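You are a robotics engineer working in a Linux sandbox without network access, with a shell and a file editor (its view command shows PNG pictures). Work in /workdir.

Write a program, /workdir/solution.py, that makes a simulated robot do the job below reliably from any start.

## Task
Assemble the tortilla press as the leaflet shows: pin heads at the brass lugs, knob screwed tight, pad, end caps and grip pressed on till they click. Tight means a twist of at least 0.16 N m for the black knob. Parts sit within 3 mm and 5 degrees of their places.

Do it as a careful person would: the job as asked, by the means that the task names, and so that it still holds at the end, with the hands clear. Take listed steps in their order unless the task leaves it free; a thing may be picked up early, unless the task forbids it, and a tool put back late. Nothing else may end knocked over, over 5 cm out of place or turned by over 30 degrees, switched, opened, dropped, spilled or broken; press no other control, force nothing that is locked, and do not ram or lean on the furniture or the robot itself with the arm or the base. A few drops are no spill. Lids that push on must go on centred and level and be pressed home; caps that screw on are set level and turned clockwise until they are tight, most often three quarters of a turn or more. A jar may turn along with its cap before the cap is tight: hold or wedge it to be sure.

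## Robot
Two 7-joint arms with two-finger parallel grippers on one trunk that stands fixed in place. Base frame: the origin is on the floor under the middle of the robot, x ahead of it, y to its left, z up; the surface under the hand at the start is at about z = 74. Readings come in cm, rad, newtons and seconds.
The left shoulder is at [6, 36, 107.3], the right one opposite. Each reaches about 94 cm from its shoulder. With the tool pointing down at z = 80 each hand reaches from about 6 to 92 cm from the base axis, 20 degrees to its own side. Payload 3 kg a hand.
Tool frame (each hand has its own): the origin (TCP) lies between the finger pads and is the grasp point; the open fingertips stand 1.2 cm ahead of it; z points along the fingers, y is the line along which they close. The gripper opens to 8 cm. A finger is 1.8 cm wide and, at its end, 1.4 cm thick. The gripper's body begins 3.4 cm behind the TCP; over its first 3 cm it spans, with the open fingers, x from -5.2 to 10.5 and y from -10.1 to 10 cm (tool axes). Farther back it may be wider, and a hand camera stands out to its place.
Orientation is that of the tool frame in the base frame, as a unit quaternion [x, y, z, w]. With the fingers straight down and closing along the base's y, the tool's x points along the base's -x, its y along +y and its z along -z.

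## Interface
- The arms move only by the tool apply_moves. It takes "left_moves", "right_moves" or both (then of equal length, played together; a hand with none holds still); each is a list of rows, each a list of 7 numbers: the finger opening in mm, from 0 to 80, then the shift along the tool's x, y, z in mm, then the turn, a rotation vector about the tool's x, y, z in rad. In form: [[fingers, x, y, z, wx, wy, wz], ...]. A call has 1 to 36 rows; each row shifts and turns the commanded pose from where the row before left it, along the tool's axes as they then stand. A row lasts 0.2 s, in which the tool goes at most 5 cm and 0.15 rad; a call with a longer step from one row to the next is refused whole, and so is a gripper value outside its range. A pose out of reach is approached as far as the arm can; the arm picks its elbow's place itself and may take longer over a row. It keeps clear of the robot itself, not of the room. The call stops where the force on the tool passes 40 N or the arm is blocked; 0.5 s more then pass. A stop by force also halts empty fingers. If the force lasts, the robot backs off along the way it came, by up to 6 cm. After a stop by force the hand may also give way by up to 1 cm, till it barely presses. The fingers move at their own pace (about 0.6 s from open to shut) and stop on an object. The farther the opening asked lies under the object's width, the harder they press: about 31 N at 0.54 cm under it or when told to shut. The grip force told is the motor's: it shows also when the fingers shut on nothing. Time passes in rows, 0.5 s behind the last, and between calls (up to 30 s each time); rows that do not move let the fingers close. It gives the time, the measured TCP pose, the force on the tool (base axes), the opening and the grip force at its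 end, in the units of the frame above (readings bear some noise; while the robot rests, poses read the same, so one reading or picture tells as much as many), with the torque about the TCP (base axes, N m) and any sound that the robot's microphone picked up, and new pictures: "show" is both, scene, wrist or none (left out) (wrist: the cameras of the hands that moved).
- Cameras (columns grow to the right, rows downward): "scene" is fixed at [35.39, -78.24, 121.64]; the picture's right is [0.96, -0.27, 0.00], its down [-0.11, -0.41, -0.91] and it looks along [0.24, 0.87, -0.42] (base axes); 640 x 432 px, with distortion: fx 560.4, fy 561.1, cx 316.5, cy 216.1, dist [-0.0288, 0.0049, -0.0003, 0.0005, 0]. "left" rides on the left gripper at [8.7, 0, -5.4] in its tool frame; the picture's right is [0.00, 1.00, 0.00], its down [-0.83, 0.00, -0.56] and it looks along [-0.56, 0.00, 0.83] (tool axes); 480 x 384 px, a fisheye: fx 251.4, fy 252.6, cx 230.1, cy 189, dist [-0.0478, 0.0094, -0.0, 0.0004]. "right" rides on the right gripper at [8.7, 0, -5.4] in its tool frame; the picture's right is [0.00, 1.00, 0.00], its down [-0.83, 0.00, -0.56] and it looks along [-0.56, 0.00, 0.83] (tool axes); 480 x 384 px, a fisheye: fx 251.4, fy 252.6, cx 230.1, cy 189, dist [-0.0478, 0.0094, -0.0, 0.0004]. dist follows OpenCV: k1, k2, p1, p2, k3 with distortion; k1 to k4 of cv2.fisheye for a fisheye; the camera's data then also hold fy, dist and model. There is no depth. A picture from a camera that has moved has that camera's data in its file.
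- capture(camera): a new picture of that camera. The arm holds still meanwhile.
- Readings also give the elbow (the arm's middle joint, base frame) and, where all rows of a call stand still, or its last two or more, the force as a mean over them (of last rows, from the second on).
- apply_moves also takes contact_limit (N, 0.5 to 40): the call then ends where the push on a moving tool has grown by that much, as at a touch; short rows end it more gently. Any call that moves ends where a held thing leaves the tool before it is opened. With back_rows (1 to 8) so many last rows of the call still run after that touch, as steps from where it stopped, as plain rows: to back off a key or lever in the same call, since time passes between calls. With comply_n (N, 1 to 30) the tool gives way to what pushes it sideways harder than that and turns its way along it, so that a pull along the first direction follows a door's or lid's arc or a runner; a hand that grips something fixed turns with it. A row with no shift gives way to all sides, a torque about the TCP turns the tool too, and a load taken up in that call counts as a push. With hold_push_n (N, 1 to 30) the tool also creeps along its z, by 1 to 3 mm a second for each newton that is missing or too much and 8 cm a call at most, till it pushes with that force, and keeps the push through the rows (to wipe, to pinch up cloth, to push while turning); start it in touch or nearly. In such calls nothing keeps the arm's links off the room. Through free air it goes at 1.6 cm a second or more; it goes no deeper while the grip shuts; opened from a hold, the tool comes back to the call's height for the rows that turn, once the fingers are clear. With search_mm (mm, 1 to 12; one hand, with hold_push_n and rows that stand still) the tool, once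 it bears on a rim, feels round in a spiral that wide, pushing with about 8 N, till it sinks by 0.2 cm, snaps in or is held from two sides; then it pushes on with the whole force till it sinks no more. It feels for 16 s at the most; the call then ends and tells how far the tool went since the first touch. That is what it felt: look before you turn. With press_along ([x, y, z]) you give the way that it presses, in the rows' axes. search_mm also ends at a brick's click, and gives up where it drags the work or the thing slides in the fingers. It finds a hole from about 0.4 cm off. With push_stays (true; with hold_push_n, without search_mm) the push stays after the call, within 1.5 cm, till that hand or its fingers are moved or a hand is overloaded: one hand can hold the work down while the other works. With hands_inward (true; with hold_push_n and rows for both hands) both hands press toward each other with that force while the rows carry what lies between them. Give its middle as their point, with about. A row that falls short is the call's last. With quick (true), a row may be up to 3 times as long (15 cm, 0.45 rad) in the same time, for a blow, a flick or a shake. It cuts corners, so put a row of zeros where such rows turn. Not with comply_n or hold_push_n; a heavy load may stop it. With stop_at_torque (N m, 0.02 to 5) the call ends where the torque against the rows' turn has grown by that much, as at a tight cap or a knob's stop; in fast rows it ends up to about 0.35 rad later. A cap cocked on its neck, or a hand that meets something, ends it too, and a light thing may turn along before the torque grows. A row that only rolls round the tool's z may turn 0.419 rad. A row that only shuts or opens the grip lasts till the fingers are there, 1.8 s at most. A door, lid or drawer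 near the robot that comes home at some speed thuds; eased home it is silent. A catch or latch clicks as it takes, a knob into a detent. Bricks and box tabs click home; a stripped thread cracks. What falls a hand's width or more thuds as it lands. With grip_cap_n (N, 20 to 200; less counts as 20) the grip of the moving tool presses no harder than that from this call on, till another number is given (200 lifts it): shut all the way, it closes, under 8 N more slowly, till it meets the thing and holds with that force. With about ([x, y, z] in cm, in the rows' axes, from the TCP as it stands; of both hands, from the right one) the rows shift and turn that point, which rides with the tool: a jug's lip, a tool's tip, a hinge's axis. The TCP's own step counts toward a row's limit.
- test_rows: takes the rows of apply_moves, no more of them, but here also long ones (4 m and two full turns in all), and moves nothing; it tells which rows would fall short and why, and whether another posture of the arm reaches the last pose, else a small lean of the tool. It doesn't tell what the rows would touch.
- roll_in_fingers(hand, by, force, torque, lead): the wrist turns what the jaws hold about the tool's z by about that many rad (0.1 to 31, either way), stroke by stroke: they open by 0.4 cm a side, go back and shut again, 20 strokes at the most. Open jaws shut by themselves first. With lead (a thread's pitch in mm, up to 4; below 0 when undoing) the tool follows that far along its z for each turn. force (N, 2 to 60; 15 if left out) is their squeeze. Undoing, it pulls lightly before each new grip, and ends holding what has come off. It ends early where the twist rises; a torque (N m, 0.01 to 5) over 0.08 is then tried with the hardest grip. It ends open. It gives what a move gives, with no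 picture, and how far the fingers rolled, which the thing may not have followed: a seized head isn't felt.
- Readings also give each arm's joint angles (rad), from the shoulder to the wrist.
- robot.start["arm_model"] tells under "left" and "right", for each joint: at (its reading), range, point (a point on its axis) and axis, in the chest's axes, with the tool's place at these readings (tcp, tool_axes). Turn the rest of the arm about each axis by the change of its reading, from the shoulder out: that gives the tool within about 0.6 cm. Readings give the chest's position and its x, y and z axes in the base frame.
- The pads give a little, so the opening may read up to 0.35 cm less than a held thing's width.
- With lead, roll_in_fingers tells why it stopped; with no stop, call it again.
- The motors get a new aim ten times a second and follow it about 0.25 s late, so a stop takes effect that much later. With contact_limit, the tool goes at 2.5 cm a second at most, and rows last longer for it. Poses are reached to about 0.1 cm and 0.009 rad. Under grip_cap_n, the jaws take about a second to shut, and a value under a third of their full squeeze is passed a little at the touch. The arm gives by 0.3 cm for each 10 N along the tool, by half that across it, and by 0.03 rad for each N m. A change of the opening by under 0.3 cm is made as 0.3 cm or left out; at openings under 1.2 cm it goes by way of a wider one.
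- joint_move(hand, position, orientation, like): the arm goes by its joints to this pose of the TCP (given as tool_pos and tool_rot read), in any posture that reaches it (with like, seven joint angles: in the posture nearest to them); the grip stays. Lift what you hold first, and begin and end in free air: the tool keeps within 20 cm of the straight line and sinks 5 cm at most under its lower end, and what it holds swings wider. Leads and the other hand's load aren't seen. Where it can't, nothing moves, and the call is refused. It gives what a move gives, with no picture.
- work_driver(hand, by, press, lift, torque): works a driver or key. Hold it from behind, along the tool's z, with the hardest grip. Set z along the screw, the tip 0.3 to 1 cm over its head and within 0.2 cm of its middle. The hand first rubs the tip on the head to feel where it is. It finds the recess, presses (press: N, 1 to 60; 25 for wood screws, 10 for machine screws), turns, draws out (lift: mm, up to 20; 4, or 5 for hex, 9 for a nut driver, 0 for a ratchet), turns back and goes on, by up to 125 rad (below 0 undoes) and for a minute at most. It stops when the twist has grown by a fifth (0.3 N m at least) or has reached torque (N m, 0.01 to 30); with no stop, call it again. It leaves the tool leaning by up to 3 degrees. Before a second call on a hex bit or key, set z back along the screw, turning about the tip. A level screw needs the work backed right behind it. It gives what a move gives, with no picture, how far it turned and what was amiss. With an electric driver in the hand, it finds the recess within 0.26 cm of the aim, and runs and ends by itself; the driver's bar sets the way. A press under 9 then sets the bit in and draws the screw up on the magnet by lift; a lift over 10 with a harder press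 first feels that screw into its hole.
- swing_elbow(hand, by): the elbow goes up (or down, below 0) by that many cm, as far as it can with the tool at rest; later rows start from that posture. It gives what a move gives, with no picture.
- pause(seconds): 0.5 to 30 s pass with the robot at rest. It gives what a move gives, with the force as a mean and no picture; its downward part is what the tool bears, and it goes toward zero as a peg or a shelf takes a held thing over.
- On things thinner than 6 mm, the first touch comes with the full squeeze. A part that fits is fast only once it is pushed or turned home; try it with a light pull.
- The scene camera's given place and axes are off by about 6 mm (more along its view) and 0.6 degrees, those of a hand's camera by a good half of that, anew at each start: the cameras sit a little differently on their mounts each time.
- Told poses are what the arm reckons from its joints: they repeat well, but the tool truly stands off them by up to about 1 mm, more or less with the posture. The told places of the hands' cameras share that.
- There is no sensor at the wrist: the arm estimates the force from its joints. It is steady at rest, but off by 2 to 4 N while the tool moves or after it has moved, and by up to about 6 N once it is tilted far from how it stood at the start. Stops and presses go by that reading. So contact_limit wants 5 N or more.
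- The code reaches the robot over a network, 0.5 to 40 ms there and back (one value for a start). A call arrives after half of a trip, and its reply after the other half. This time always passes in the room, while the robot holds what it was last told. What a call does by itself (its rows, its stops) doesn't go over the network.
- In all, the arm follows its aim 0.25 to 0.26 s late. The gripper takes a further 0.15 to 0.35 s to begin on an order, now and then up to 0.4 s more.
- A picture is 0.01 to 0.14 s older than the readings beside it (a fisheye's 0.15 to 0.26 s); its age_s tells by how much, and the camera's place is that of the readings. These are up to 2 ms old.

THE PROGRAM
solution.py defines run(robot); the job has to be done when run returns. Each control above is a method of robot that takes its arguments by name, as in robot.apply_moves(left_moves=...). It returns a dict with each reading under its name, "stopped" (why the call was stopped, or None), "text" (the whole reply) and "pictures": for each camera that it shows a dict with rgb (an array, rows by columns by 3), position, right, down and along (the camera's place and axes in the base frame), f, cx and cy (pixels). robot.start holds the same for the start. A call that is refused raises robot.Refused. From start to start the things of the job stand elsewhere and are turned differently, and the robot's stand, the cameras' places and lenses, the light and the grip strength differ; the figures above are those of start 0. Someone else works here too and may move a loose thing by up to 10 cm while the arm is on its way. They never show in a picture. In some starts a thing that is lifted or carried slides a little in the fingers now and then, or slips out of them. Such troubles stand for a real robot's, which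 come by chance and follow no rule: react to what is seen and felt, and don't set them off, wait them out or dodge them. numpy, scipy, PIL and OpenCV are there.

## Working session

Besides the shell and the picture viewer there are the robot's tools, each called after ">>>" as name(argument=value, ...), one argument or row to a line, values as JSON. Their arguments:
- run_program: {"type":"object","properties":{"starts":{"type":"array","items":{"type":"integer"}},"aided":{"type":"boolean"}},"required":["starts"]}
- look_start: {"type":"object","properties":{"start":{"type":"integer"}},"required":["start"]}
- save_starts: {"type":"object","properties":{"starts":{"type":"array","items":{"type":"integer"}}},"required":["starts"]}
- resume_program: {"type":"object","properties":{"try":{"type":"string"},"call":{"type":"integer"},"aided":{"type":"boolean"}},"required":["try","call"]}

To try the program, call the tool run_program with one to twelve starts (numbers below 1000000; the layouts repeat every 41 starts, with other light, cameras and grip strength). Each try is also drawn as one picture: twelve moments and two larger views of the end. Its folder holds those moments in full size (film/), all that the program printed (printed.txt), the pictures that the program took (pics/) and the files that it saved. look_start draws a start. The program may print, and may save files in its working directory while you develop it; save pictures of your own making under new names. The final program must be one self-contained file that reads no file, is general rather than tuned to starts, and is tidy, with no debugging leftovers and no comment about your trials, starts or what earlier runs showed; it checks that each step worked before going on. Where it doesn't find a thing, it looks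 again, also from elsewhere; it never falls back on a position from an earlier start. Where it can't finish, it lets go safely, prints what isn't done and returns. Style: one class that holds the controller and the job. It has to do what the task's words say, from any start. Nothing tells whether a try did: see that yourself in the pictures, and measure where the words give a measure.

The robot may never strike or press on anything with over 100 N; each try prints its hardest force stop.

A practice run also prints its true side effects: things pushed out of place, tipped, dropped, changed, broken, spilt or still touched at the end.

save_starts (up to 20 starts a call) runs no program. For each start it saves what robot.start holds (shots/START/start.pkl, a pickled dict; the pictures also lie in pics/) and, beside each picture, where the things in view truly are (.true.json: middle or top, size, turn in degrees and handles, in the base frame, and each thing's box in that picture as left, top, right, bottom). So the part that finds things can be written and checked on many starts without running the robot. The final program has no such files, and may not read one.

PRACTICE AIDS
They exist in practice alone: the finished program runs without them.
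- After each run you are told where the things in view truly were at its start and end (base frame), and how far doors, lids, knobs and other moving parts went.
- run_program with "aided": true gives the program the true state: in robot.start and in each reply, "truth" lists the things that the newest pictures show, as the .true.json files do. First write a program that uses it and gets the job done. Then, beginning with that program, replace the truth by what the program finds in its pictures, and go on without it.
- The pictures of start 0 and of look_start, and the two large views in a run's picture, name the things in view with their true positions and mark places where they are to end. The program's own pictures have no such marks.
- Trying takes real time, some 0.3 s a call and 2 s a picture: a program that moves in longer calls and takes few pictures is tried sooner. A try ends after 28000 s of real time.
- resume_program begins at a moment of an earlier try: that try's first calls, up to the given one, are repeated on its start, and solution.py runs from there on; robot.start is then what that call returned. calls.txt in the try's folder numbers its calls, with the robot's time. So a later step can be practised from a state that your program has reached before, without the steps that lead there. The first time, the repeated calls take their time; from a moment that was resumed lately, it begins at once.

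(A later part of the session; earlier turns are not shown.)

```bash
cd /workdir; ls; wc -l src/*.py; cat src/a_geometry.py
```

```text
dev
lg
m0.png
m1.png
mk.sh
pics
py
runs
shots
solution.py
src
start0
tab.py
  251 src/a_geometry.py
  223 src/b_seeing.py
  189 src/c_planning.py
  675 src/d_job.py
 1338 total
"""Assembles the tortilla press in the leaflet's order, guided by the two hand cameras.

Lengths are in cm and angles in degrees; a pose is a 4 x 4 matrix. Parts are found by fitting
their edges to the pictures. A step that goes wrong raises RuntimeError and is taken up again.
"""
from itertools import product
from types import SimpleNamespace

import cv2
import numpy as np
from numpy.linalg import inv, norm
from scipy.spatial.transform import Rotation

X, Y, Z = range(3)


# ---------------------------------------------------------------- poses and solids

def unit(v):
    return v / (norm(v, axis=-1, keepdims=True) + 1e-12)


def shift(x=0.0, y=0.0, z=0.0):
    pose = np.eye(4)
    pose[:3, 3] = x, y, z
    return pose


def twist(vector):
    """The pose made of a shift and a rotation vector in rad."""
    pose = shift(*vector[:3])
    pose[:3, :3] = Rotation.from_rotvec(vector[3:]).as_matrix()
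    return pose


def untwist(pose):
    return np.r_[pose[:3, 3], Rotation.from_matrix(pose[:3, :3]).as_rotvec()]


def turn(axis, degrees):
    return twist(np.eye(6)[3 + axis] * np.radians(degrees))


def carry(pose, points):
    """Points of a frame in its parent's; a stack of poses gives a stack of point sets."""
    return np.asarray(points) @ pose[..., :3, :3].swapaxes(-1, -2) + (pose[:3, 3] if pose.ndim == 2 else pose[..., None, :3, 3])


def heading(pose):
    return np.degrees(np.arctan2(-pose[..., 0, 1], pose[..., 1, 1]))


def level(pose):
    return shift(*pose[:3, 3]) @ turn(Z, heading(pose))


def apart(a, b):
    return norm(a[:2, 3] - b[:2, 3])


def circle(radius, n, centre=(0, 0), phase=0.0):
    angles = (np.arange(n) + phase) * 2 * np.pi / n
    return np.array(centre) + radius * np.column_stack([np.cos(angles), np.sin(angles)])


def loft(axis, *sections):
    """A convex solid through (height, outline) sections that are stacked along an axis."""
    return np.array([np.insert(np.array(outline, float), axis, h, axis=1) for h, outline in sections])


def rectangle(x0, x1, y0, y1):
    return [(x0, y0), (x1, y0), (x1, y1), (x0, y1)]


def prism(axis, outline, low, high):
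    return loft(axis, (low, outline), (high, outline))


def box(x0, x1, y0, y1, z0, z1):
    return prism(Z, rectangle(x0, x1, y0, y1), z0, z1)


def lathe(axis, profile, n=24, centre=(0, 0)):
    return loft(axis, *[(h, circle(radius, n, centre)) for h, radius in profile])


def ring(axis, height, facing, radius, centre=(0, 0), n=16):
    """A round mark on a face, such as the rim of a hole."""
    return loft(axis, (height + 0.03 * facing, circle(radius, n, centre)))[0], np.eye(3)[axis] * facing


def make_shape(solids, rings=(), step=0.25):
    """Points along all edges, with the faces that meet there, and the solids' bounding planes."""
    edges, planes = [], []
    for index, solid in enumerate(solids):
        following = np.roll(solid, -1, axis=1)
        middles = (solid[:-1] + following[1:]) / 2
        sides = unit(np.cross(following[1:] - solid[:-1], solid[1:] - following[:-1]))
        sides *= np.sign(((middles - solid.mean((0, 1))) * sides).sum(-1))[..., None]
        end = unit(np.cross(solid[0, 1] - solid[0, 0], solid[0, 2] - solid[0, 1]))
        end *= np.sign(end @ (solid[-1, 0] - solid[0, 0]))
        faces = np.concatenate([0 * sides[:1] - end, sides, 0 * sides[:1] + end])
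        edges += [(solid, following, faces[:-1], faces[1:], index),
                  (solid[:-1], solid[1:], sides, np.roll(sides, 1, axis=1), index)]
        normals = np.vstack([-end, end, sides.reshape(-1, 3)])
        planes.append((normals, (normals * np.vstack([solid[0, 0], solid[-1, 0], middles.reshape(-1, 3)])).sum(1)))
    edges += [(rim, np.roll(rim, -1, axis=0), 0 * rim + facing, 0 * rim + facing, -1) for rim, facing in rings]
    start, stop, front, back = (np.vstack([edge[k].reshape(-1, 3) for edge in edges]) for k in range(4))
    owner = np.concatenate([np.full(edge[0].size // 3, edge[4]) for edge in edges])
    length = norm(stop - start, axis=1)
    count = np.maximum(1, np.round(length / step)).astype(int)
    of = np.repeat(np.arange(len(start)), count)
    along = np.concatenate([(np.arange(n) + 0.5) / n for n in count])
    centre = (start.min(0) + start.max(0)) / 2
    return SimpleNamespace(
        points=start[of] + (stop - start)[of] * along[:, None], tangent=unit(stop - start)[of],
        length=(length / count)[of], front=front[of], back=back[of], owner=owner[of],
        crease=(((front * back).sum(1) < 0.8) | (owner < 0))[of], planes=planes, solids=solids, rings=rings, corners=start,
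        centre=centre, radius=norm(start - centre, axis=1).max())


def hidden(shape, points, eye, owner=None, grow=0.02):
    """Which of the points the shape hides from the eye; all in the shape's own frame."""
    result = np.zeros(len(points), bool)
    if (norm(np.cross(unit(points - eye), shape.centre - eye), axis=1) < shape.radius + grow).any():
        for index, (normals, offsets) in enumerate(shape.planes):
            rate = (eye - points) @ normals.T + 1e-9
            crossing = (offsets + grow - points @ normals.T) / rate
            enters, leaves = np.where(rate < 0, crossing, 0).max(1, initial=0), np.where(rate > 0, crossing, 1).min(1, initial=1)
            result |= (enters < leaves) & (owner != index)
    return result


def finger_shape(opening):
    """Both fingers in the tool frame."""
    def section(side, inner, outer):
        return rectangle(-0.9, 0.9, side * (opening / 2 + inner), side * (opening / 2 + outer))
    pieces = (-0.6, (0, 1.45), 0.9, (0, 1.45)), (-2.2, (1.7, 3), -0.6, (0.7, 1.7)), (-3.4, (1.7, 3.1), -2.2, (1.7, 3))
    return make_shape([loft(Z, (low, section(side, *below)), (high, section(side, *above)))
                       for side in (-1, 1) for low, below, high, above in pieces], step=0.6)


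# The edges of the open fingers that stand out best in the hand's own camera.
FINGER_EDGES = make_shape([], [(np.array(ends) * [1, side, 1], unit(np.array([1, 0, -1]))) for side in (-1, 1) for ends in (
    [(0.9, 4.12, 0.89), (0.9, 5.31, 0.89)], [(0.9, 4.91, -0.45), (0.9, 4.91, 0.75)], [(0.9, 5.42, -0.4), (0.9, 5.42, 0.75)],
    [(-0.86, 4.12, -0.59), (-0.86, 4.72, -0.59)], [(-0.66, 4.82, -0.59), (0.7, 4.82, -0.59)])])


# ---------------------------------------------------------------- the kit

TABLE, BOARD = 74.0, 75.4                # heights of the table top and of the board's top
BOARD_HALF = np.array([18.0, 41.0])
SLAB = make_shape([box(-18, 18, -41, 41, TABLE - BOARD, 0)], step=1.0)
LUG, LUG_SIDE = 10.4, 2.12               # a lug's distance from the base's middle, and its outer face
SHORT, TALL = shift(-LUG, 0, 3.85), shift(LUG, 0, 6.6)
STUD = (-2.0, -5.2)
UPRIGHT = np.eye(4)
DOWN = turn(Y, 180)                      # the tool pointing down, its camera toward -x

# How a part's colour stands out from wood, as weights of log(G), log(R/G) and log(G/B).
RED, BLACK, WHITE = (0, 2.5, 0), (-1.5, 0, -0.5), (1, -1, -3)
STEEL, BROWN = (0, -2, -4), (-2, 3, 0)


def lugs_shape():
    solids, rings = [box(LUG - 0.75, LUG + 0.75, -0.86, 0.86, 2.15, 5.77)], []
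    for x, _, z in (SHORT[:3, 3], TALL[:3, 3]):
        solids.append(box(np.sign(x) * 8, x + np.sign(x) * 1.18, -LUG_SIDE, LUG_SIDE, 1.2, 2.15))
        arch = [(x - 1.18, 2.15), (x + 1.18, 2.15), *circle(1.18, 24, (x, z + 0.03))[:13]]
        for side in (-1, 1):
            solids.append(prism(Y, arch, side * 0.86, side * LUG_SIDE))
            rings += [ring(Y, side * LUG_SIDE, side, 0.43, (x, z)), ring(Y, side * 0.86, -side, 0.43, (x, z))]
    return make_shape(solids, rings)


LUGS, DISC = lugs_shape(), make_shape([lathe(Z, [(1.2, 8.49), (2.15, 8.49)], 72)], [ring(Z, 2.38, 1, 8.23, n=72)])


def lid_shape():
    solids = [lathe(Z, [(0, 8.46), (0.76, 8.46)], 72), lathe(Z, [(0.76, 7.42), (1, 7.42)], 72),
              box(-7, 7, -0.8, 0.8, 1, 2.75), box(1 - LUG, -7, -0.8, 0.8, 1, 2.18),
              prism(Y, circle(1.1, 24, (-LUG, 1.45)), -0.8, 0.8), lathe(Z, [(1, 0.3), (2.15, 0.3)], 16, STUD)]
    solids += [box(x - 0.22, x + 0.22, -0.8, 0.8, 2.75, 3.0) for x in (-2.33, 1.35)]
    return make_shape(solids, [ring(Y, side * 0.8, side, 0.43, (-LUG, 1.45)) for side in (-1, 1)])


def kind(shape, colour, outline, posts, rests, grasp=(0, 0, 0), width=0.0, yaws=(0, 180), even=False):
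    """A kind of part. outline: its length and width from above; posts: (x, y, radius, top) of upright
    cylinders that hold it; rests: (height, roll, pitch) of the ways it may lie, the wanted one first;
    grasp: where the TCP takes it, width: the opening then, and yaws: the hand's turns on it, the best
    first; even: whether it is the same for all those turns."""
    return SimpleNamespace(
        shape=shape, colour=np.array(colour, np.float32), outline=outline, posts=np.array(posts, float), width=width,
        rests=[shift(z=height) @ turn(X, roll) @ turn(Y, pitch) for height, roll, pitch in rests], even=even,
        grasps=np.array([shift(*grasp) @ turn(Z, yaw) @ DOWN for yaw in yaws]))


KINDS = {
    "base": kind(make_shape(LUGS.solids + DISC.solids, LUGS.rings + DISC.rings), STEEL, (16, 16),
                 [(0, 0, 8.5, 2.4)] + [(x, y, 1.7, z + 1.2) for x, _, z in (SHORT[:3, 3], TALL[:3, 3]) for y in (-1, 1)],
                 [(0, 0, 0)]),
    "lid": kind(lid_shape(), RED, (16, 16), [(0, 0, 8.5, 1)] + [(x, 0, 1.3, 3) for x in np.linspace(-LUG, 6, 6)],
                [(0, 0, 0)], (-0.6, 0, 2.3), 1.6),
    "pin": kind(make_shape([lathe(X, [(-1.12, 0.78), (-0.98, 0.89), (0, 0.89)]), lathe(X, [(0, 0.35), (5.33, 0.35), (5.77, 0.18)])]),
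                STEEL, (7.4, 1.2), [(-0.5, 0, 1.1, 0.9), (2, 0, 0.8, 0.4), (4.8, 0, 1, 0.4)],
                [(1.6, 0, 0), (0.9, 0, 5.6)], (-0.95, 0, 0.62), 1.7),
    "cap": kind(make_shape([prism(X, circle(0.89, 6), -0.88, 0.88)], [ring(X, 0.88, 1, 0.4)], 0.15),
                BLACK, (2.1, 2.1), [(0, 0, 1.3, 0.8)], [(0.8, 0, 0), (0.9, 0, 90), (0.9, 0, -90)],
                (-0.15, 0, 0.68), 1.72, (180,)),
    "pad": kind(make_shape([box(-1.5, 1.5, -1.15, 1.15, 1.25, 1.8), box(-1.5, 1.5, -1.15, -0.85, 0, 1.25),
                            box(-1.5, 1.5, 0.85, 1.15, 0, 1.25)], step=0.2),
                WHITE, (3, 3), [(0, 0, 1.9, 1.8)], [(0, 0, 0), (1.15, 90, 0), (1.8, 180, 0), (1.5, 0, 90)],
                (0, 0, 1.7), 2.25, even=True),
    "knob": kind(make_shape([lathe(Z, [(0.8, 1.55), (2.58, 1.55), (2.8, 1.4)]), lathe(Z, [(0, 1.0), (0.8, 1.0)])],
                            [ring(Z, 0, -1, 0.35)]),
                 BLACK, (3.4, 3.4), [(0, 0, 1.7, 2.8)], [(0, 0, 0), (1.57, 90, 0), (2.8, 180, 0)],
                 (0, 0, 2.0), 3.17, range(0, 360, 45), even=True),
    "lever": kind(make_shape([box(-7.4, 11.4, -0.8, 0.8, -0.8, 0.8), lathe(X, [(-11.4, 0.3), (-11, 0.55), (-7.4, 0.55)])],
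                             [ring(Y, side * 0.8, side, 0.43, (LUG, 0)) for side in (-1, 1)]),
                  STEEL, (23, 1.8), [(x, 0, 1.1, 0.8) for x in np.linspace(-10.6, 10.6, 13)], [(0.8, 0, 0)],
                  (3.0, 0, 0.55), 1.58),
    "grip": kind(make_shape([prism(X, circle(1.407, 8, phase=0.5), -4.25, 4.25)], [ring(X, 4.25, 1, 0.6)]),
                 BROWN, (8.8, 2.8), [(x, 0, 1.5, 1.3) for x in (-3.2, -1.1, 1.1, 3.2)], [(1.3, 0, 0), (4.25, 0, 90), (4.25, 0, -90)],
                 (0.5, 0, 0.3), 2.57),
}
CRADLE = np.array([(1.0, 0, 1.2, 0.2), (4.3, 0, 1.2, 0.2)])     # the posts on which a pin waits


def step(name, host, seat, way, entry, joint):
    """A step of the leaflet: the part goes along way, in its own axes, to the seat on its host. It first meets
    the host entry cm before that; joint is that place. seat and joint are in the base's frame."""
    return SimpleNamespace(name=name, kind=KINDS[name], host=host, seat=seat, way=np.array(way), entry=entry, joint=joint)


def hinge(lug):
    return [step("pin", "base", lug @ shift(y=-LUG_SIDE) @ turn(Z, 90), AHEAD, 5.8, lug),
            step("cap", "base", lug @ shift(0, 3.51, -0.07) @ turn(Z, -90), AHEAD, 1.05, lug)]


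AHEAD, BELOW = (1, 0, 0), (0, 0, -1)
LID, LEVER = shift(z=2.4), shift(z=6.6)
STEPS = [step("lid", "base", LID, BELOW, 2.3, SHORT),
         *hinge(SHORT),
         step("pad", "lid", LID @ shift(-0.5, 0, 1.48), BELOW, 1.55, LID @ shift(-0.5, 0, 2.7)),
         step("knob", "lid", LID @ shift(*STUD, 1.45), BELOW, 0.6, LID @ shift(*STUD, 2)),
         step("lever", "base", LEVER, BELOW, 2.0, TALL),
         *hinge(TALL),
         step("grip", "lever", LEVER @ shift(-11.65), AHEAD, 4.0, LEVER @ shift(-11.4))]
PLAY = {"lid": (4, 0, 2.7), "lever": (-6, 0, 0.4)}      # the parts that can swing a little, and where to pinch them
BEHIND_HEAD = -9.9                       # how far before its seat a cap is when it has passed the pin's head
BACKSTOP = shift(LUG + 2.25, 0, 6.0)     # where a second hand stands behind the tall lugs
```

```bash
cd /workdir; cat src/b_seeing.py
```

```text
# ---------------------------------------------------------------- seeing

# How far a part may be from its guessed pose: cm along, then degrees about, three axes.
LYING, STANDING = (1, 1, 0.002, 0.01, 0.01, 8), (0.4, 0.4, 0.002, 0.01, 0.01, 0.6)
SWINGING, HELD = (0.2, 0.2, 0.05, 0.3, 0.3, 1.5), (0.03, 0.05, 0.3, 1, 3, 0.5)
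# The share of its edges by which a part counts as found: a small one, one on its seat, a big one.
SEEN, SHOWING, GLIMPSED = 0.36, 0.3, 0.25


def make_view(picture, camera, screens, hand):
    """A hand camera's picture, ready for measuring. screens are the (shape, pose) pairs that stand in its way."""
    rgb = picture["rgb"].astype(np.float32)
    red, green, blue = cv2.split(np.log(cv2.GaussianBlur(rgb, (0, 0), 0.8) + 6))
    return SimpleNamespace(
        camera=camera, focal=np.array([picture["f"], picture["fy"]]), bend=[*picture["dist"][::-1], 1],
        centre=np.array([picture["cx"], picture["cy"]]), tints=cv2.merge([green, red - green, green - blue]),
        tones=cv2.GaussianBlur(np.sqrt(rgb + 8) * 16, (0, 0), 0.6), screens=list(screens), hand=hand, flows={})


def project(view, pose, points):
    """The pixels of points that are given in the frame pose."""
    points = carry(inv(view.camera) @ pose, points)
    radius = np.hypot(points[..., :1], points[..., 1:2]) + 1e-9
    angle = np.arctan2(radius, points[..., 2:])
    return points[..., :2] * angle * np.polyval(view.bend, angle ** 2) / radius * view.focal + view.centre


def in_frame(view, pixels):
    """Which pixels lie in the lens's circle and clear of the gripper's body."""
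    offset = pixels - view.centre
    return ((norm(offset, axis=-1) < 232) & (offset[..., 1] < 168 - offset[..., 0] ** 2 / 1000)
            & (pixels.min(-1) > 5) & (pixels[..., 0] < view.tones.shape[1] - 6))


def sample(image, pixels, how=cv2.INTER_LINEAR):
    return cv2.remap(image, pixels.astype(np.float32), None, how)


def cover(view, bodies, margin):
    """A mask of the pixels that the placed shapes take up."""
    mask = np.zeros(view.tones.shape[:2], np.uint8)
    for shape, pose in bodies:
        pixels = project(view, pose, shape.points).clip(-2000, 2000).astype(np.int32)
        for solid in range(len(shape.planes)):
            cv2.fillConvexPoly(mask, cv2.convexHull(pixels[shape.owner == solid]), 1)
    return cv2.dilate(mask, np.ones((2 * margin + 1,) * 2, np.uint8))


def outline(view, shape, pose, others=()):
    """The edge points of a placed shape that a view shows, with their pixels, normals and weights."""
    eye = carry(inv(pose), view.camera[:3, 3])
    ray = unit(eye - shape.points)
    front, back = (ray * shape.front).sum(1), (ray * shape.back).sum(1)
    rim = front * back < 0
    index = np.flatnonzero(rim | (shape.crease & (np.minimum(front, back) > 0.15)))
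    index = index[in_frame(view, project(view, pose, shape.points[index]))]
    index = index[~hidden(shape, shape.points[index], eye, shape.owner[index])]
    for other, other_pose in [*view.screens, *others]:
        relative = inv(other_pose) @ pose
        index = index[~hidden(other, carry(relative, shape.points[index]), carry(relative, eye), grow=0.06)]
    points = shape.points[index]
    pixels = project(view, pose, points)
    stroke = project(view, pose, points + shape.tangent[index] * shape.length[index, None]) - pixels
    return SimpleNamespace(points=points, pixels=pixels, normals=unit(stroke[:, ::-1] * [-1, 1]),
                           weights=norm(stroke, axis=1) * np.where(rim[index], 1, 0.5))


def agreement(view, pixels, normals, blur):
    """From -1 to 1: how clearly the picture has an edge with these normals at these pixels."""
    if blur not in view.flows:
        smooth = cv2.GaussianBlur(view.tones, (0, 0), blur)
        across, down = cv2.Sobel(smooth, -1, 1, 0), cv2.Sobel(smooth, -1, 0, 1)
        xx, yy, xy = (across * across).sum(2), (down * down).sum(2), (across * down).sum(2)
        view.flows[blur] = cv2.merge([xx - yy, 2 * xy]) / (xx + yy + 6 * np.median(xx + yy))[..., None]
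    doubled = np.column_stack([normals[:, 0] ** 2 - normals[:, 1] ** 2, 2 * normals.prod(1)])
    return (sample(view.flows[blur], pixels) * doubled).sum(-1)


def snap(view, edge, reach):
    """How far along its normal each edge point finds the picture's edge, and how clear that is."""
    steps = np.arange(-reach - 1, reach + 1.1, 0.5)
    line = edge.pixels[:, None] + steps[:, None] * edge.normals[:, None]
    beside = edge.normals[:, None, ::-1] * [-1, 1]
    profile = sum(sample(view.tones, line + k * beside, cv2.INTER_CUBIC) for k in (-1, 0, 1))
    slope = norm(profile[:, 2:] - profile[:, :-2], axis=2)
    before, here, after, steps = slope[:, :-2], slope[:, 1:-1], slope[:, 2:], steps[2:-2]
    merit = ((here >= before) & (here > after)) * np.sqrt(here) * np.exp(-(steps / reach) ** 2)
    best = np.arange(len(merit)), merit.argmax(1)
    offset = steps[best[1]] + (before - after)[best] / np.minimum((before - 2 * here + after)[best], -1e-3) / 4
    found = edge.pixels + offset[:, None] * edge.normals
    return offset, agreement(view, found[None], edge.normals, 0.7)[0].clip(0) * (merit[best] > 0)


def adjust(views, shape, place, spread, others=(), reaches=(6, 4, 3, 2, 2)):
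    """Finds the values that lay a shape's edges on the pictures. place(values, k) is the shape's pose
    in view k; spread tells how far each value may plausibly lie from 0."""
    values, prior = np.zeros(len(spread)), np.diag(1 / np.square(spread))
    for reach in reaches:
        slopes, misses, weights = [np.zeros((0, len(spread)))], [[]], [[]]
        for k, view in enumerate(views):
            edge = outline(view, shape, place(values, k), others)
            if len(edge.points):
                offset, clarity = snap(view, edge, reach)
                moved = [project(view, place(values + step, k), edge.points) for step in np.eye(len(values)) * 1e-4]
                slopes.append(((np.array(moved) - edge.pixels) * edge.normals).sum(2).T / 1e-4)
                misses.append(offset)
                weights.append(clarity * edge.weights / 12)
        slopes, misses, weights = np.vstack(slopes), np.concatenate(misses), np.concatenate(weights)
        change = np.zeros(len(values))
        for _ in range(5):
            trusted = slopes.T * weights / (1 + ((misses - slopes @ change) * 4 / reach) ** 2)
            change = np.linalg.solve(trusted @ slopes + prior, trusted @ misses - prior @ values)
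        values += change
    return values


def judge(views, shape, pose, others=()):
    """A fit: the pose, the share of its edges that the pictures show, and the evidence for it."""
    found = length = 0.0
    for view in views:
        edge = outline(view, shape, pose, others)
        if len(edge.points):
            offset, clarity = snap(view, edge, 2)
            found += edge.weights @ (clarity * np.exp(-offset ** 2 / 3))
            length += edge.weights.sum()
    return SimpleNamespace(pose=pose, share=found / (length + 15), evidence=found - 0.3 * length)


def refine(views, shape, pose, spread, pivot=None, others=()):
    """The fit near a pose. spread refers to the frame pivot, or else to the room's axes at the shape's middle."""
    pivot = shift(*carry(pose, shape.centre)) if pivot is None else pivot
    inner = inv(pivot) @ pose
    values = adjust(views, shape, lambda values, k: pivot @ twist(values) @ inner,
                    np.r_[spread[:3], np.radians(spread[3:])], others)
    return judge(views, shape, pivot @ twist(values) @ inner, others)


def refit(views, shape, pose, rivals, spread, pivot=None, others=()):
    """The fit near a pose, unless one near a rival pose is clearly better."""
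    same, *moved = (refine(views, shape, start, spread, pivot, others) for start in (pose, *rivals))
    best = max(moved, key=lambda fit: fit.share)
    return best if best.share > max(1.2 * same.share, GLIMPSED) else same


def search(views, shape, poses, moves, others=()):
    """Each pose shifted by that of the moves which suits the pictures best; the most promising first."""
    results = []
    for pose in poses:
        total, length = np.zeros(len(moves)), 15.0
        for view in views:
            edge = outline(view, shape, pose, others)
            if len(edge.points):
                slopes = np.array([project(view, shift(*step) @ pose, edge.points) - edge.pixels for step in np.eye(3) / 2])
                blur = np.clip(round(0.2 * np.median(norm(slopes, axis=2).max(0)), 0), 1, 2)
                total += agreement(view, edge.pixels + np.tensordot(moves * 2, slopes, 1), edge.normals, blur) @ edge.weights
                length += edge.weights.sum()
        results.append((total.max() / length, shift(*moves[total.argmax()]) @ pose))
    return [pose for _, pose in sorted(results, key=lambda result: -result[0])]


def lattice(reach, step, axes=np.eye(3)[:2]):
    """Shifts on a grid that some axes span."""
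    ticks = np.arange(-round(reach / step), round(reach / step) + 1) * step
    return np.array(list(product(ticks, repeat=len(axes)))) @ axes


def fit_mount(picture, tool, hand):
    """How a camera truly sits in its tool's frame, judged by where it shows the open fingers."""
    told = np.eye(4)
    told[:3] = np.column_stack([picture[key] for key in ("right", "down", "along", "position")])
    views = [make_view(picture, inv(tool) @ told, [], hand)]
    rough = search(views, FINGER_EDGES, [UPRIGHT], lattice(1.3, 0.1, np.diag([1, 0.7, 1.1])))[0]
    fit = refine(views, FINGER_EDGES, rough, (0.3, 0.3, 0.3, 0.25, 0.25, 0.25), views[0].camera)
    return SimpleNamespace(pose=inv(fit.pose) @ views[0].camera, share=fit.share)


def spots(views, kind, frame, half, step, bodies=()):
    """The likeliest places for a kind of part in the plane of a frame, by its colour and size from above."""
    grid = np.stack(np.meshgrid(*(np.arange(-h, h, step) for h in half), [0], indexing="ij"), -1)[:, :, 0]
    total, weight = np.zeros((2, *grid.shape[:2]))
    for view in views:
        pixels = project(view, frame, grid)
        clear = in_frame(view, pixels) & (sample(cover(view, [*view.screens, *bodies], 2), pixels, cv2.INTER_NEAREST) == 0)
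        if clear.any():
            tint = sample(view.tints, pixels) @ kind.colour
            nearness = clear * (30 / norm(carry(frame, grid) - view.camera[:3, 3], axis=-1)) ** 6
            total += nearness * (tint - np.median(tint[clear]))
            weight += nearness
    known, top = (weight > 0).astype(np.float32), (total / (weight + 1e-9)).astype(np.float32)
    length, width = kind.outline
    band = np.clip(width / 2, 0.8, 2.5)
    ticks = step * np.arange(-(count := int((np.hypot(length, width) / 2 + band) / step)), count + 1)
    offsets = np.stack(np.meshgrid(ticks, ticks, [0], indexing="ij"), -1)[:, :, 0]
    best = np.full(top.shape, -9.0)
    for yaw in np.linspace(0, 180, 1 + int(min(2 * (length - width) / band, 45)), endpoint=False):
        u, v, _ = carry(turn(Z, -yaw), offsets).transpose(2, 0, 1)
        past_end, past_side = np.abs(u) - length / 2, np.abs(v) - width / 2
        outside = np.hypot(u, v) - width / 2 if length == width else np.maximum(past_end, past_side)
        sector = np.where(past_end > past_side, u > 0, 2 + (v > 0))
        zones = [(outside <= 0) & (outside > -2 * band)] + [(outside > 0) & (outside < band) & (sector == k) for k in range(4)]
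        amounts, shares = (np.array([cv2.filter2D(image, -1, zone / zone.sum(), borderType=cv2.BORDER_CONSTANT) for zone in zones])
                           for image in (top, known))
        means = amounts / np.maximum(shares, 0.3)
        best = np.maximum(best, (means[0] - (means[1:].max(0) + means[1:].mean(0)) / 2) * shares[0].clip(0, 0.6) / 0.6)
    size = 2 * int(min(max(width, 0.4 * length), 10) / step / 2 + 2) + 1
    peaks = [tuple(peak) for peak in np.argwhere(best == cv2.dilate(best, np.ones((size, size))))]
    return sorted(((best[peak], carry(frame, grid[peak])) for peak in peaks), key=lambda spot: -spot[0])


def settle(views, kind, point, ground, others=()):
    """The best fit of a part that lies about at a point, among all its ways to lie and turn."""
    shape, starts = kind.shape, []
    eye = min((view.camera[:3, 3] for view in views), key=lambda eye: norm(eye - point))
    for rest, yaw in product(kind.rests, np.linspace(0, 360, int(max(18, 8 * min(shape.radius, 15))), endpoint=False)):
        lying = shift(z=ground) @ turn(Z, yaw) @ rest
        centre = carry(lying, shape.centre)
        starts.append(shift(*(eye + (point - eye) * (centre - eye)[Z] / (point - eye)[Z] - centre)) @ lying)
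    reach = 1.1 + 0.12 * min(shape.radius, 15)
    likely = search(views, shape, starts, lattice(reach, reach / 7), others)
    fits = [refine(views, shape, pose, LYING, others=others) for pose in likely[:12 if shape.radius < 5 else 4]]
    return max(fits, key=lambda fit: fit.evidence)
```

```bash
cd /workdir; cat src/c_planning.py
```

```text
# ---------------------------------------------------------------- reach and room

SIDE = {"left": 1, "right": -1}
OTHER = {"left": "right", "right": "left"}
SHOULDER = {hand: np.array([6.0, 36.0 * side, 107.3]) for hand, side in SIDE.items()}
PARK = {hand: shift(38, 36 * side, 103) @ DOWN for hand, side in SIDE.items()}
FLIPS = np.array([DOWN, turn(Z, 180) @ DOWN])
GAPE = 1.5                               # how much wider than a part the fingers come down on it
TOO_HARD = 10.0                          # the effort of a pose that can't be had


def arm_line(hand, tools):
    """From the shoulder to the wrist."""
    return tools[..., :3, 3] - 21 * tools[..., :3, 2] - SHOULDER[hand]


def bearing(hand, tools):
    line = arm_line(hand, tools)
    return np.degrees(np.arctan2(line[..., 1], line[..., 0]))


def wrist_roll(hand, tools):
    """The last joint's turn from the middle of its range."""
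    return (heading(tools) - bearing(hand, tools) + 45 * SIDE[hand] + 180) % 360 - 180


def posture(hand, tool):
    """Joint angles to aim at: the elbow up, and never farther out than the shoulder."""
    across = -SIDE[hand] * np.radians(bearing(hand, tool))
    swing = max(across, 0) * np.clip((norm(arm_line(hand, tool)) - 40) / 15, 0, 1)
    return [swing, 0, across - swing, 2, 0, 0.6, np.radians(SIDE[hand] * wrist_roll(hand, tool) - 45)]


def berth(hand, tools, others):
    """How far the other hand stays from this arm, seen from above; below 0 where they cross."""
    own, other = tools[..., :2, 3] - SHOULDER[hand][:2], others[..., :2, 3] - SHOULDER[hand][:2]
    way = unit(own)
    aside = SIDE[hand] * (way[..., 1] * other[..., 0] - way[..., 0] * other[..., 1])
    beyond = ((other - own) * way).sum(-1)
    return np.where(beyond > 0, np.hypot(aside, beyond), aside)


def hand_balls(opening):
    """(x, y, z, radius) of balls that stand for the gripper, its camera, its fingers and the wrist."""
    return np.array([(0, y, -5.9, 2.5) for y in np.linspace(-7.6, 7.6, 5)] + [(-3, 0, -6.6, 2.4), (8.4, 0, -6.3, 2.4)]
                    + [(0, side * (opening / 2 + out), z, 1.1) for side in (-1, 1) for out, z in ((0.7, 0.1), (2.2, -2.2))]
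                    + [(0, 0, -14, 5.5), (-8.8, 0, -21, 7)])


def price(*strains):
    """Turns strains, 0 at ease and 1 at a limit, into an effort."""
    strain = np.max(np.broadcast_arrays(0, *strains), axis=0)
    return np.where(strain > 1, TOO_HARD + 2 * strain, strain ** 2)


def effort(hand, tools, board, others=None):
    """How near tool poses come to the arm's limits, to the other arm and to the leaflet, which leans away
    behind the board."""
    others = PARK[OTHER[hand]] if others is None else others
    reach = norm(arm_line(hand, tools), axis=-1)
    between = np.minimum(berth(hand, tools, others), berth(OTHER[hand], others, tools))
    balls = carry(inv(board) @ tools, hand_balls(0)[:7, :3])
    overhang = (balls[..., X] - 0.45 * balls[..., Z]).max(-1) - BOARD_HALF[X]
    roll = np.abs(wrist_roll(hand, tools))
    outward = np.degrees(np.arcsin((tools[..., :2, 2] * unit(arm_line(hand, tools)[..., :2])).sum(-1)))
    return price((reach - 72) / 7, (38 - reach) / 8, (outward + 24 - reach) / 18, (roll - 120) / 32, roll / 600,
                 (19 - between) / 5, (overhang + 2) / 2.5)


def within_reach(hand, tool):
    """A pose like this upright one that the arm takes with ease."""
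    line = tool[:2, 3] - SHOULDER[hand][:2]
    tool = shift(*line * (np.clip(norm(line), 34, 75) / norm(line) - 1)) @ tool
    roll = wrist_roll(hand, tool)
    return tool @ turn(Z, roll - np.clip(roll, -145, 145))


def posts_at(posts, pose):
    """Posts in the parent frame of a pose; the pose may be tipped over."""
    tops = carry(pose, posts[:, [0, 1, 3]])[:, Z] + posts[:, 2] * norm(pose[Z, :2])
    return np.column_stack([carry(pose, posts[:, [0, 1, 3]] * [1, 1, 0.5])[:, :2], posts[:, 2], tops])


def crowding(tools, opening, posts):
    """The effort of keeping the hand clear of posts."""
    balls = hand_balls(opening)
    centres, gaps = carry(tools, balls[:, :3]), np.inf
    for x, y, radius, top in posts:
        aside, above = np.hypot(centres[..., X] - x, centres[..., Y] - y) - radius, centres[..., Z] - top
        gaps = np.minimum(gaps, np.hypot(aside.clip(0), above.clip(0)) + np.maximum(aside, above).clip(None, 0))
    return price((1.2 - (gaps - balls[:, 3]).min(-1)) / 1.1)


def elbow_room(own, poses, posts):
    """The least gap, seen from above, between a part's posts at these poses and other posts."""
    centres, gaps = carry(poses, own[:, :3] * [1, 1, 0]), np.inf
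    for x, y, radius, _ in posts:
        gaps = np.minimum(gaps, np.hypot(centres[..., X] - x, centres[..., Y] - y) - radius)
    return (gaps - own[:, 2]).min(-1)


def inset(board, points):
    """How far points lie inside the board's edge."""
    return (BOARD_HALF - np.abs(carry(inv(board), points)[..., :2])).min(-1)


def handles(part):
    """The ways to take a part just to move it. A small one is pinched by its middle, across or along its top."""
    if part.kind.shape.radius > 3 and part.pose[Z, Z] > 0.9:
        return [part.kind]
    top, found = part.pose[:3, Z if abs(part.pose[Z, Z]) < 0.7 else Y], []
    for yaw in np.degrees(np.arctan2(top[Y], top[X])) + np.array([0, 90]):
        frame = inv(part.pose) @ shift(*carry(part.pose, part.kind.shape.centre)) @ turn(Z, yaw)
        corners = carry(inv(frame), part.kind.shape.corners)
        hub = frame @ shift(0.25, 0, max(corners[:, Z].min() + 1.5, corners[:, Z].max() - 1.7))
        found.append(SimpleNamespace(grasps=hub @ FLIPS, width=np.ptp(corners[:, Y])))
    return found


def taking(kind, poses, board, posts, frames=UPRIGHT):
    """The efforts [..., hand, grasp] of picking a part up at these poses. The posts are given in frames."""
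    tools = poses[..., None, :, :] @ kind.grasps
    cramped = crowding(inv(frames)[..., None, :, :] @ tools, kind.width + GAPE, posts)
    return np.stack([effort(hand, tools, board) + cramped for hand in SIDE], -2)


def seating(step, presses, board):
    """The efforts [..., hand, grasp] of doing a step on the press at these poses."""
    backs = BEHIND_HEAD if step.name == "cap" else 0, step.entry + 1.5
    ends = [presses[..., None, :, :] @ (step.seat @ shift(*-step.way * back) @ step.kind.grasps) for back in backs]
    efforts = []
    for hand in SIDE:
        efforts.append(np.maximum(*(effort(hand, tools, board) for tools in ends)))
        if step.name == "grip":
            stops = presses[..., None, :, :] @ (BACKSTOP @ FLIPS)
            efforts[-1] += effort(OTHER[hand], stops, board, ends[0][..., :1, :, :]).min(-1, keepdims=True)
    return np.stack(efforts, -2) + (0 if step.kind.even else 0.3 * np.arange(len(step.kind.grasps)))


def pairing(kind, take, seat):
    """The efforts [..., hand, grasp] of taking a part and seating it with that same hold."""
    return take + (seat.min(-1, keepdims=True) if kind.even else seat)


def job_effort(presses, board, loose):
    """The effort of all steps with the base at these poses; a part may be put down on the way and taken anew."""
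    own = np.vstack([KINDS["base"].posts] + [posts_at(step.kind.posts, step.seat) for step in STEPS if step.way[Z]])
    total, waiting = 0.0, list(loose)
    for step in STEPS:
        seat = seating(step, presses, board)
        part = next((part for part in waiting if part.name == step.name), None)
        if part is None:
            total += seat.min((-1, -2))
            continue
        waiting = [other for other in waiting if other is not part]
        take = taking(step.kind, level(part.pose), board, own, presses)
        handover = 4.0 if step.name == "lid" else 1.2
        total += np.minimum(pairing(step.kind, take, seat).min((-1, -2)), take.min((-1, -2)) + seat.min((-1, -2)) + handover)
    return total


def plan_drag(press, board, loose, posts):
    """The best way to move the base, if any is worth it: a hand lifts one pair of lugs a little, swings the base
    about the far foot, pulls or pushes it along and swings it again. Gives the hand, its grasp and the poses."""
    angles, lengths, own = np.arange(7) * 15, np.arange(9) * 2.0, KINDS["base"].posts
    pulls = np.array([[shift(sign * length) for length in lengths] for sign in (1, -1)])
    least, plan = job_effort(press, board, loose), None
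    for lug in (SHORT, TALL):
        foot = shift(-lug[X, 3])
        swings = np.array([[foot @ turn(Z, sign * angle) @ inv(foot) for angle in angles] for sign in (1, -1)])
        poses = press @ swings[:, :, None, None, None, None] @ pulls[:, :, None, None] @ swings
        _, first, _, pull, _, second = np.indices(poses.shape[:-2])
        footing, room = inset(board, (poses @ foot)[..., :3, 3]), elbow_room(own, poses, posts)
        barred = (room < min(2.0, room.flat[0] - 0.1)) | (footing < np.where(first + second, 1.0, min(1.0, footing.flat[0])))
        standing = ~barred & (inset(board, carry(poses, [(-LUG, 0, 0), (LUG, 0, 0)])).min(-1) > 1.5)
        totals = np.full(barred.shape, np.inf)
        totals[standing] = job_effort(poses[standing], board, loose) + (2.5 + 0.08 * (first + pull + second))[standing]
        for hand, grasp in product(SIDE, shift(lug[X, 3], 0, lug[Z, 3] - 1.85) @ FLIPS):
            efforts = effort(hand, poses @ grasp, board) + TOO_HARD * barred
            worst = np.maximum(np.maximum(np.maximum.accumulate(efforts[:, :, :1, :1, :1, :1], 1),
                                          np.maximum.accumulate(efforts[..., :1, :1], 3)), np.maximum.accumulate(efforts, 5))
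            costs = np.where(worst < TOO_HARD, totals + worst, np.inf)
            if costs.min() < least:
                a, i, b, j, c, k = np.unravel_index(costs.argmin(), costs.shape)
                least, plan = costs.min(), (hand, grasp, [*poses[a, :i, 0, 0, 0, 0], *poses[a, i, b, :j, 0, 0],
                                                          *poses[a, i, b, j, c, :k + 1]])
    return plan
```

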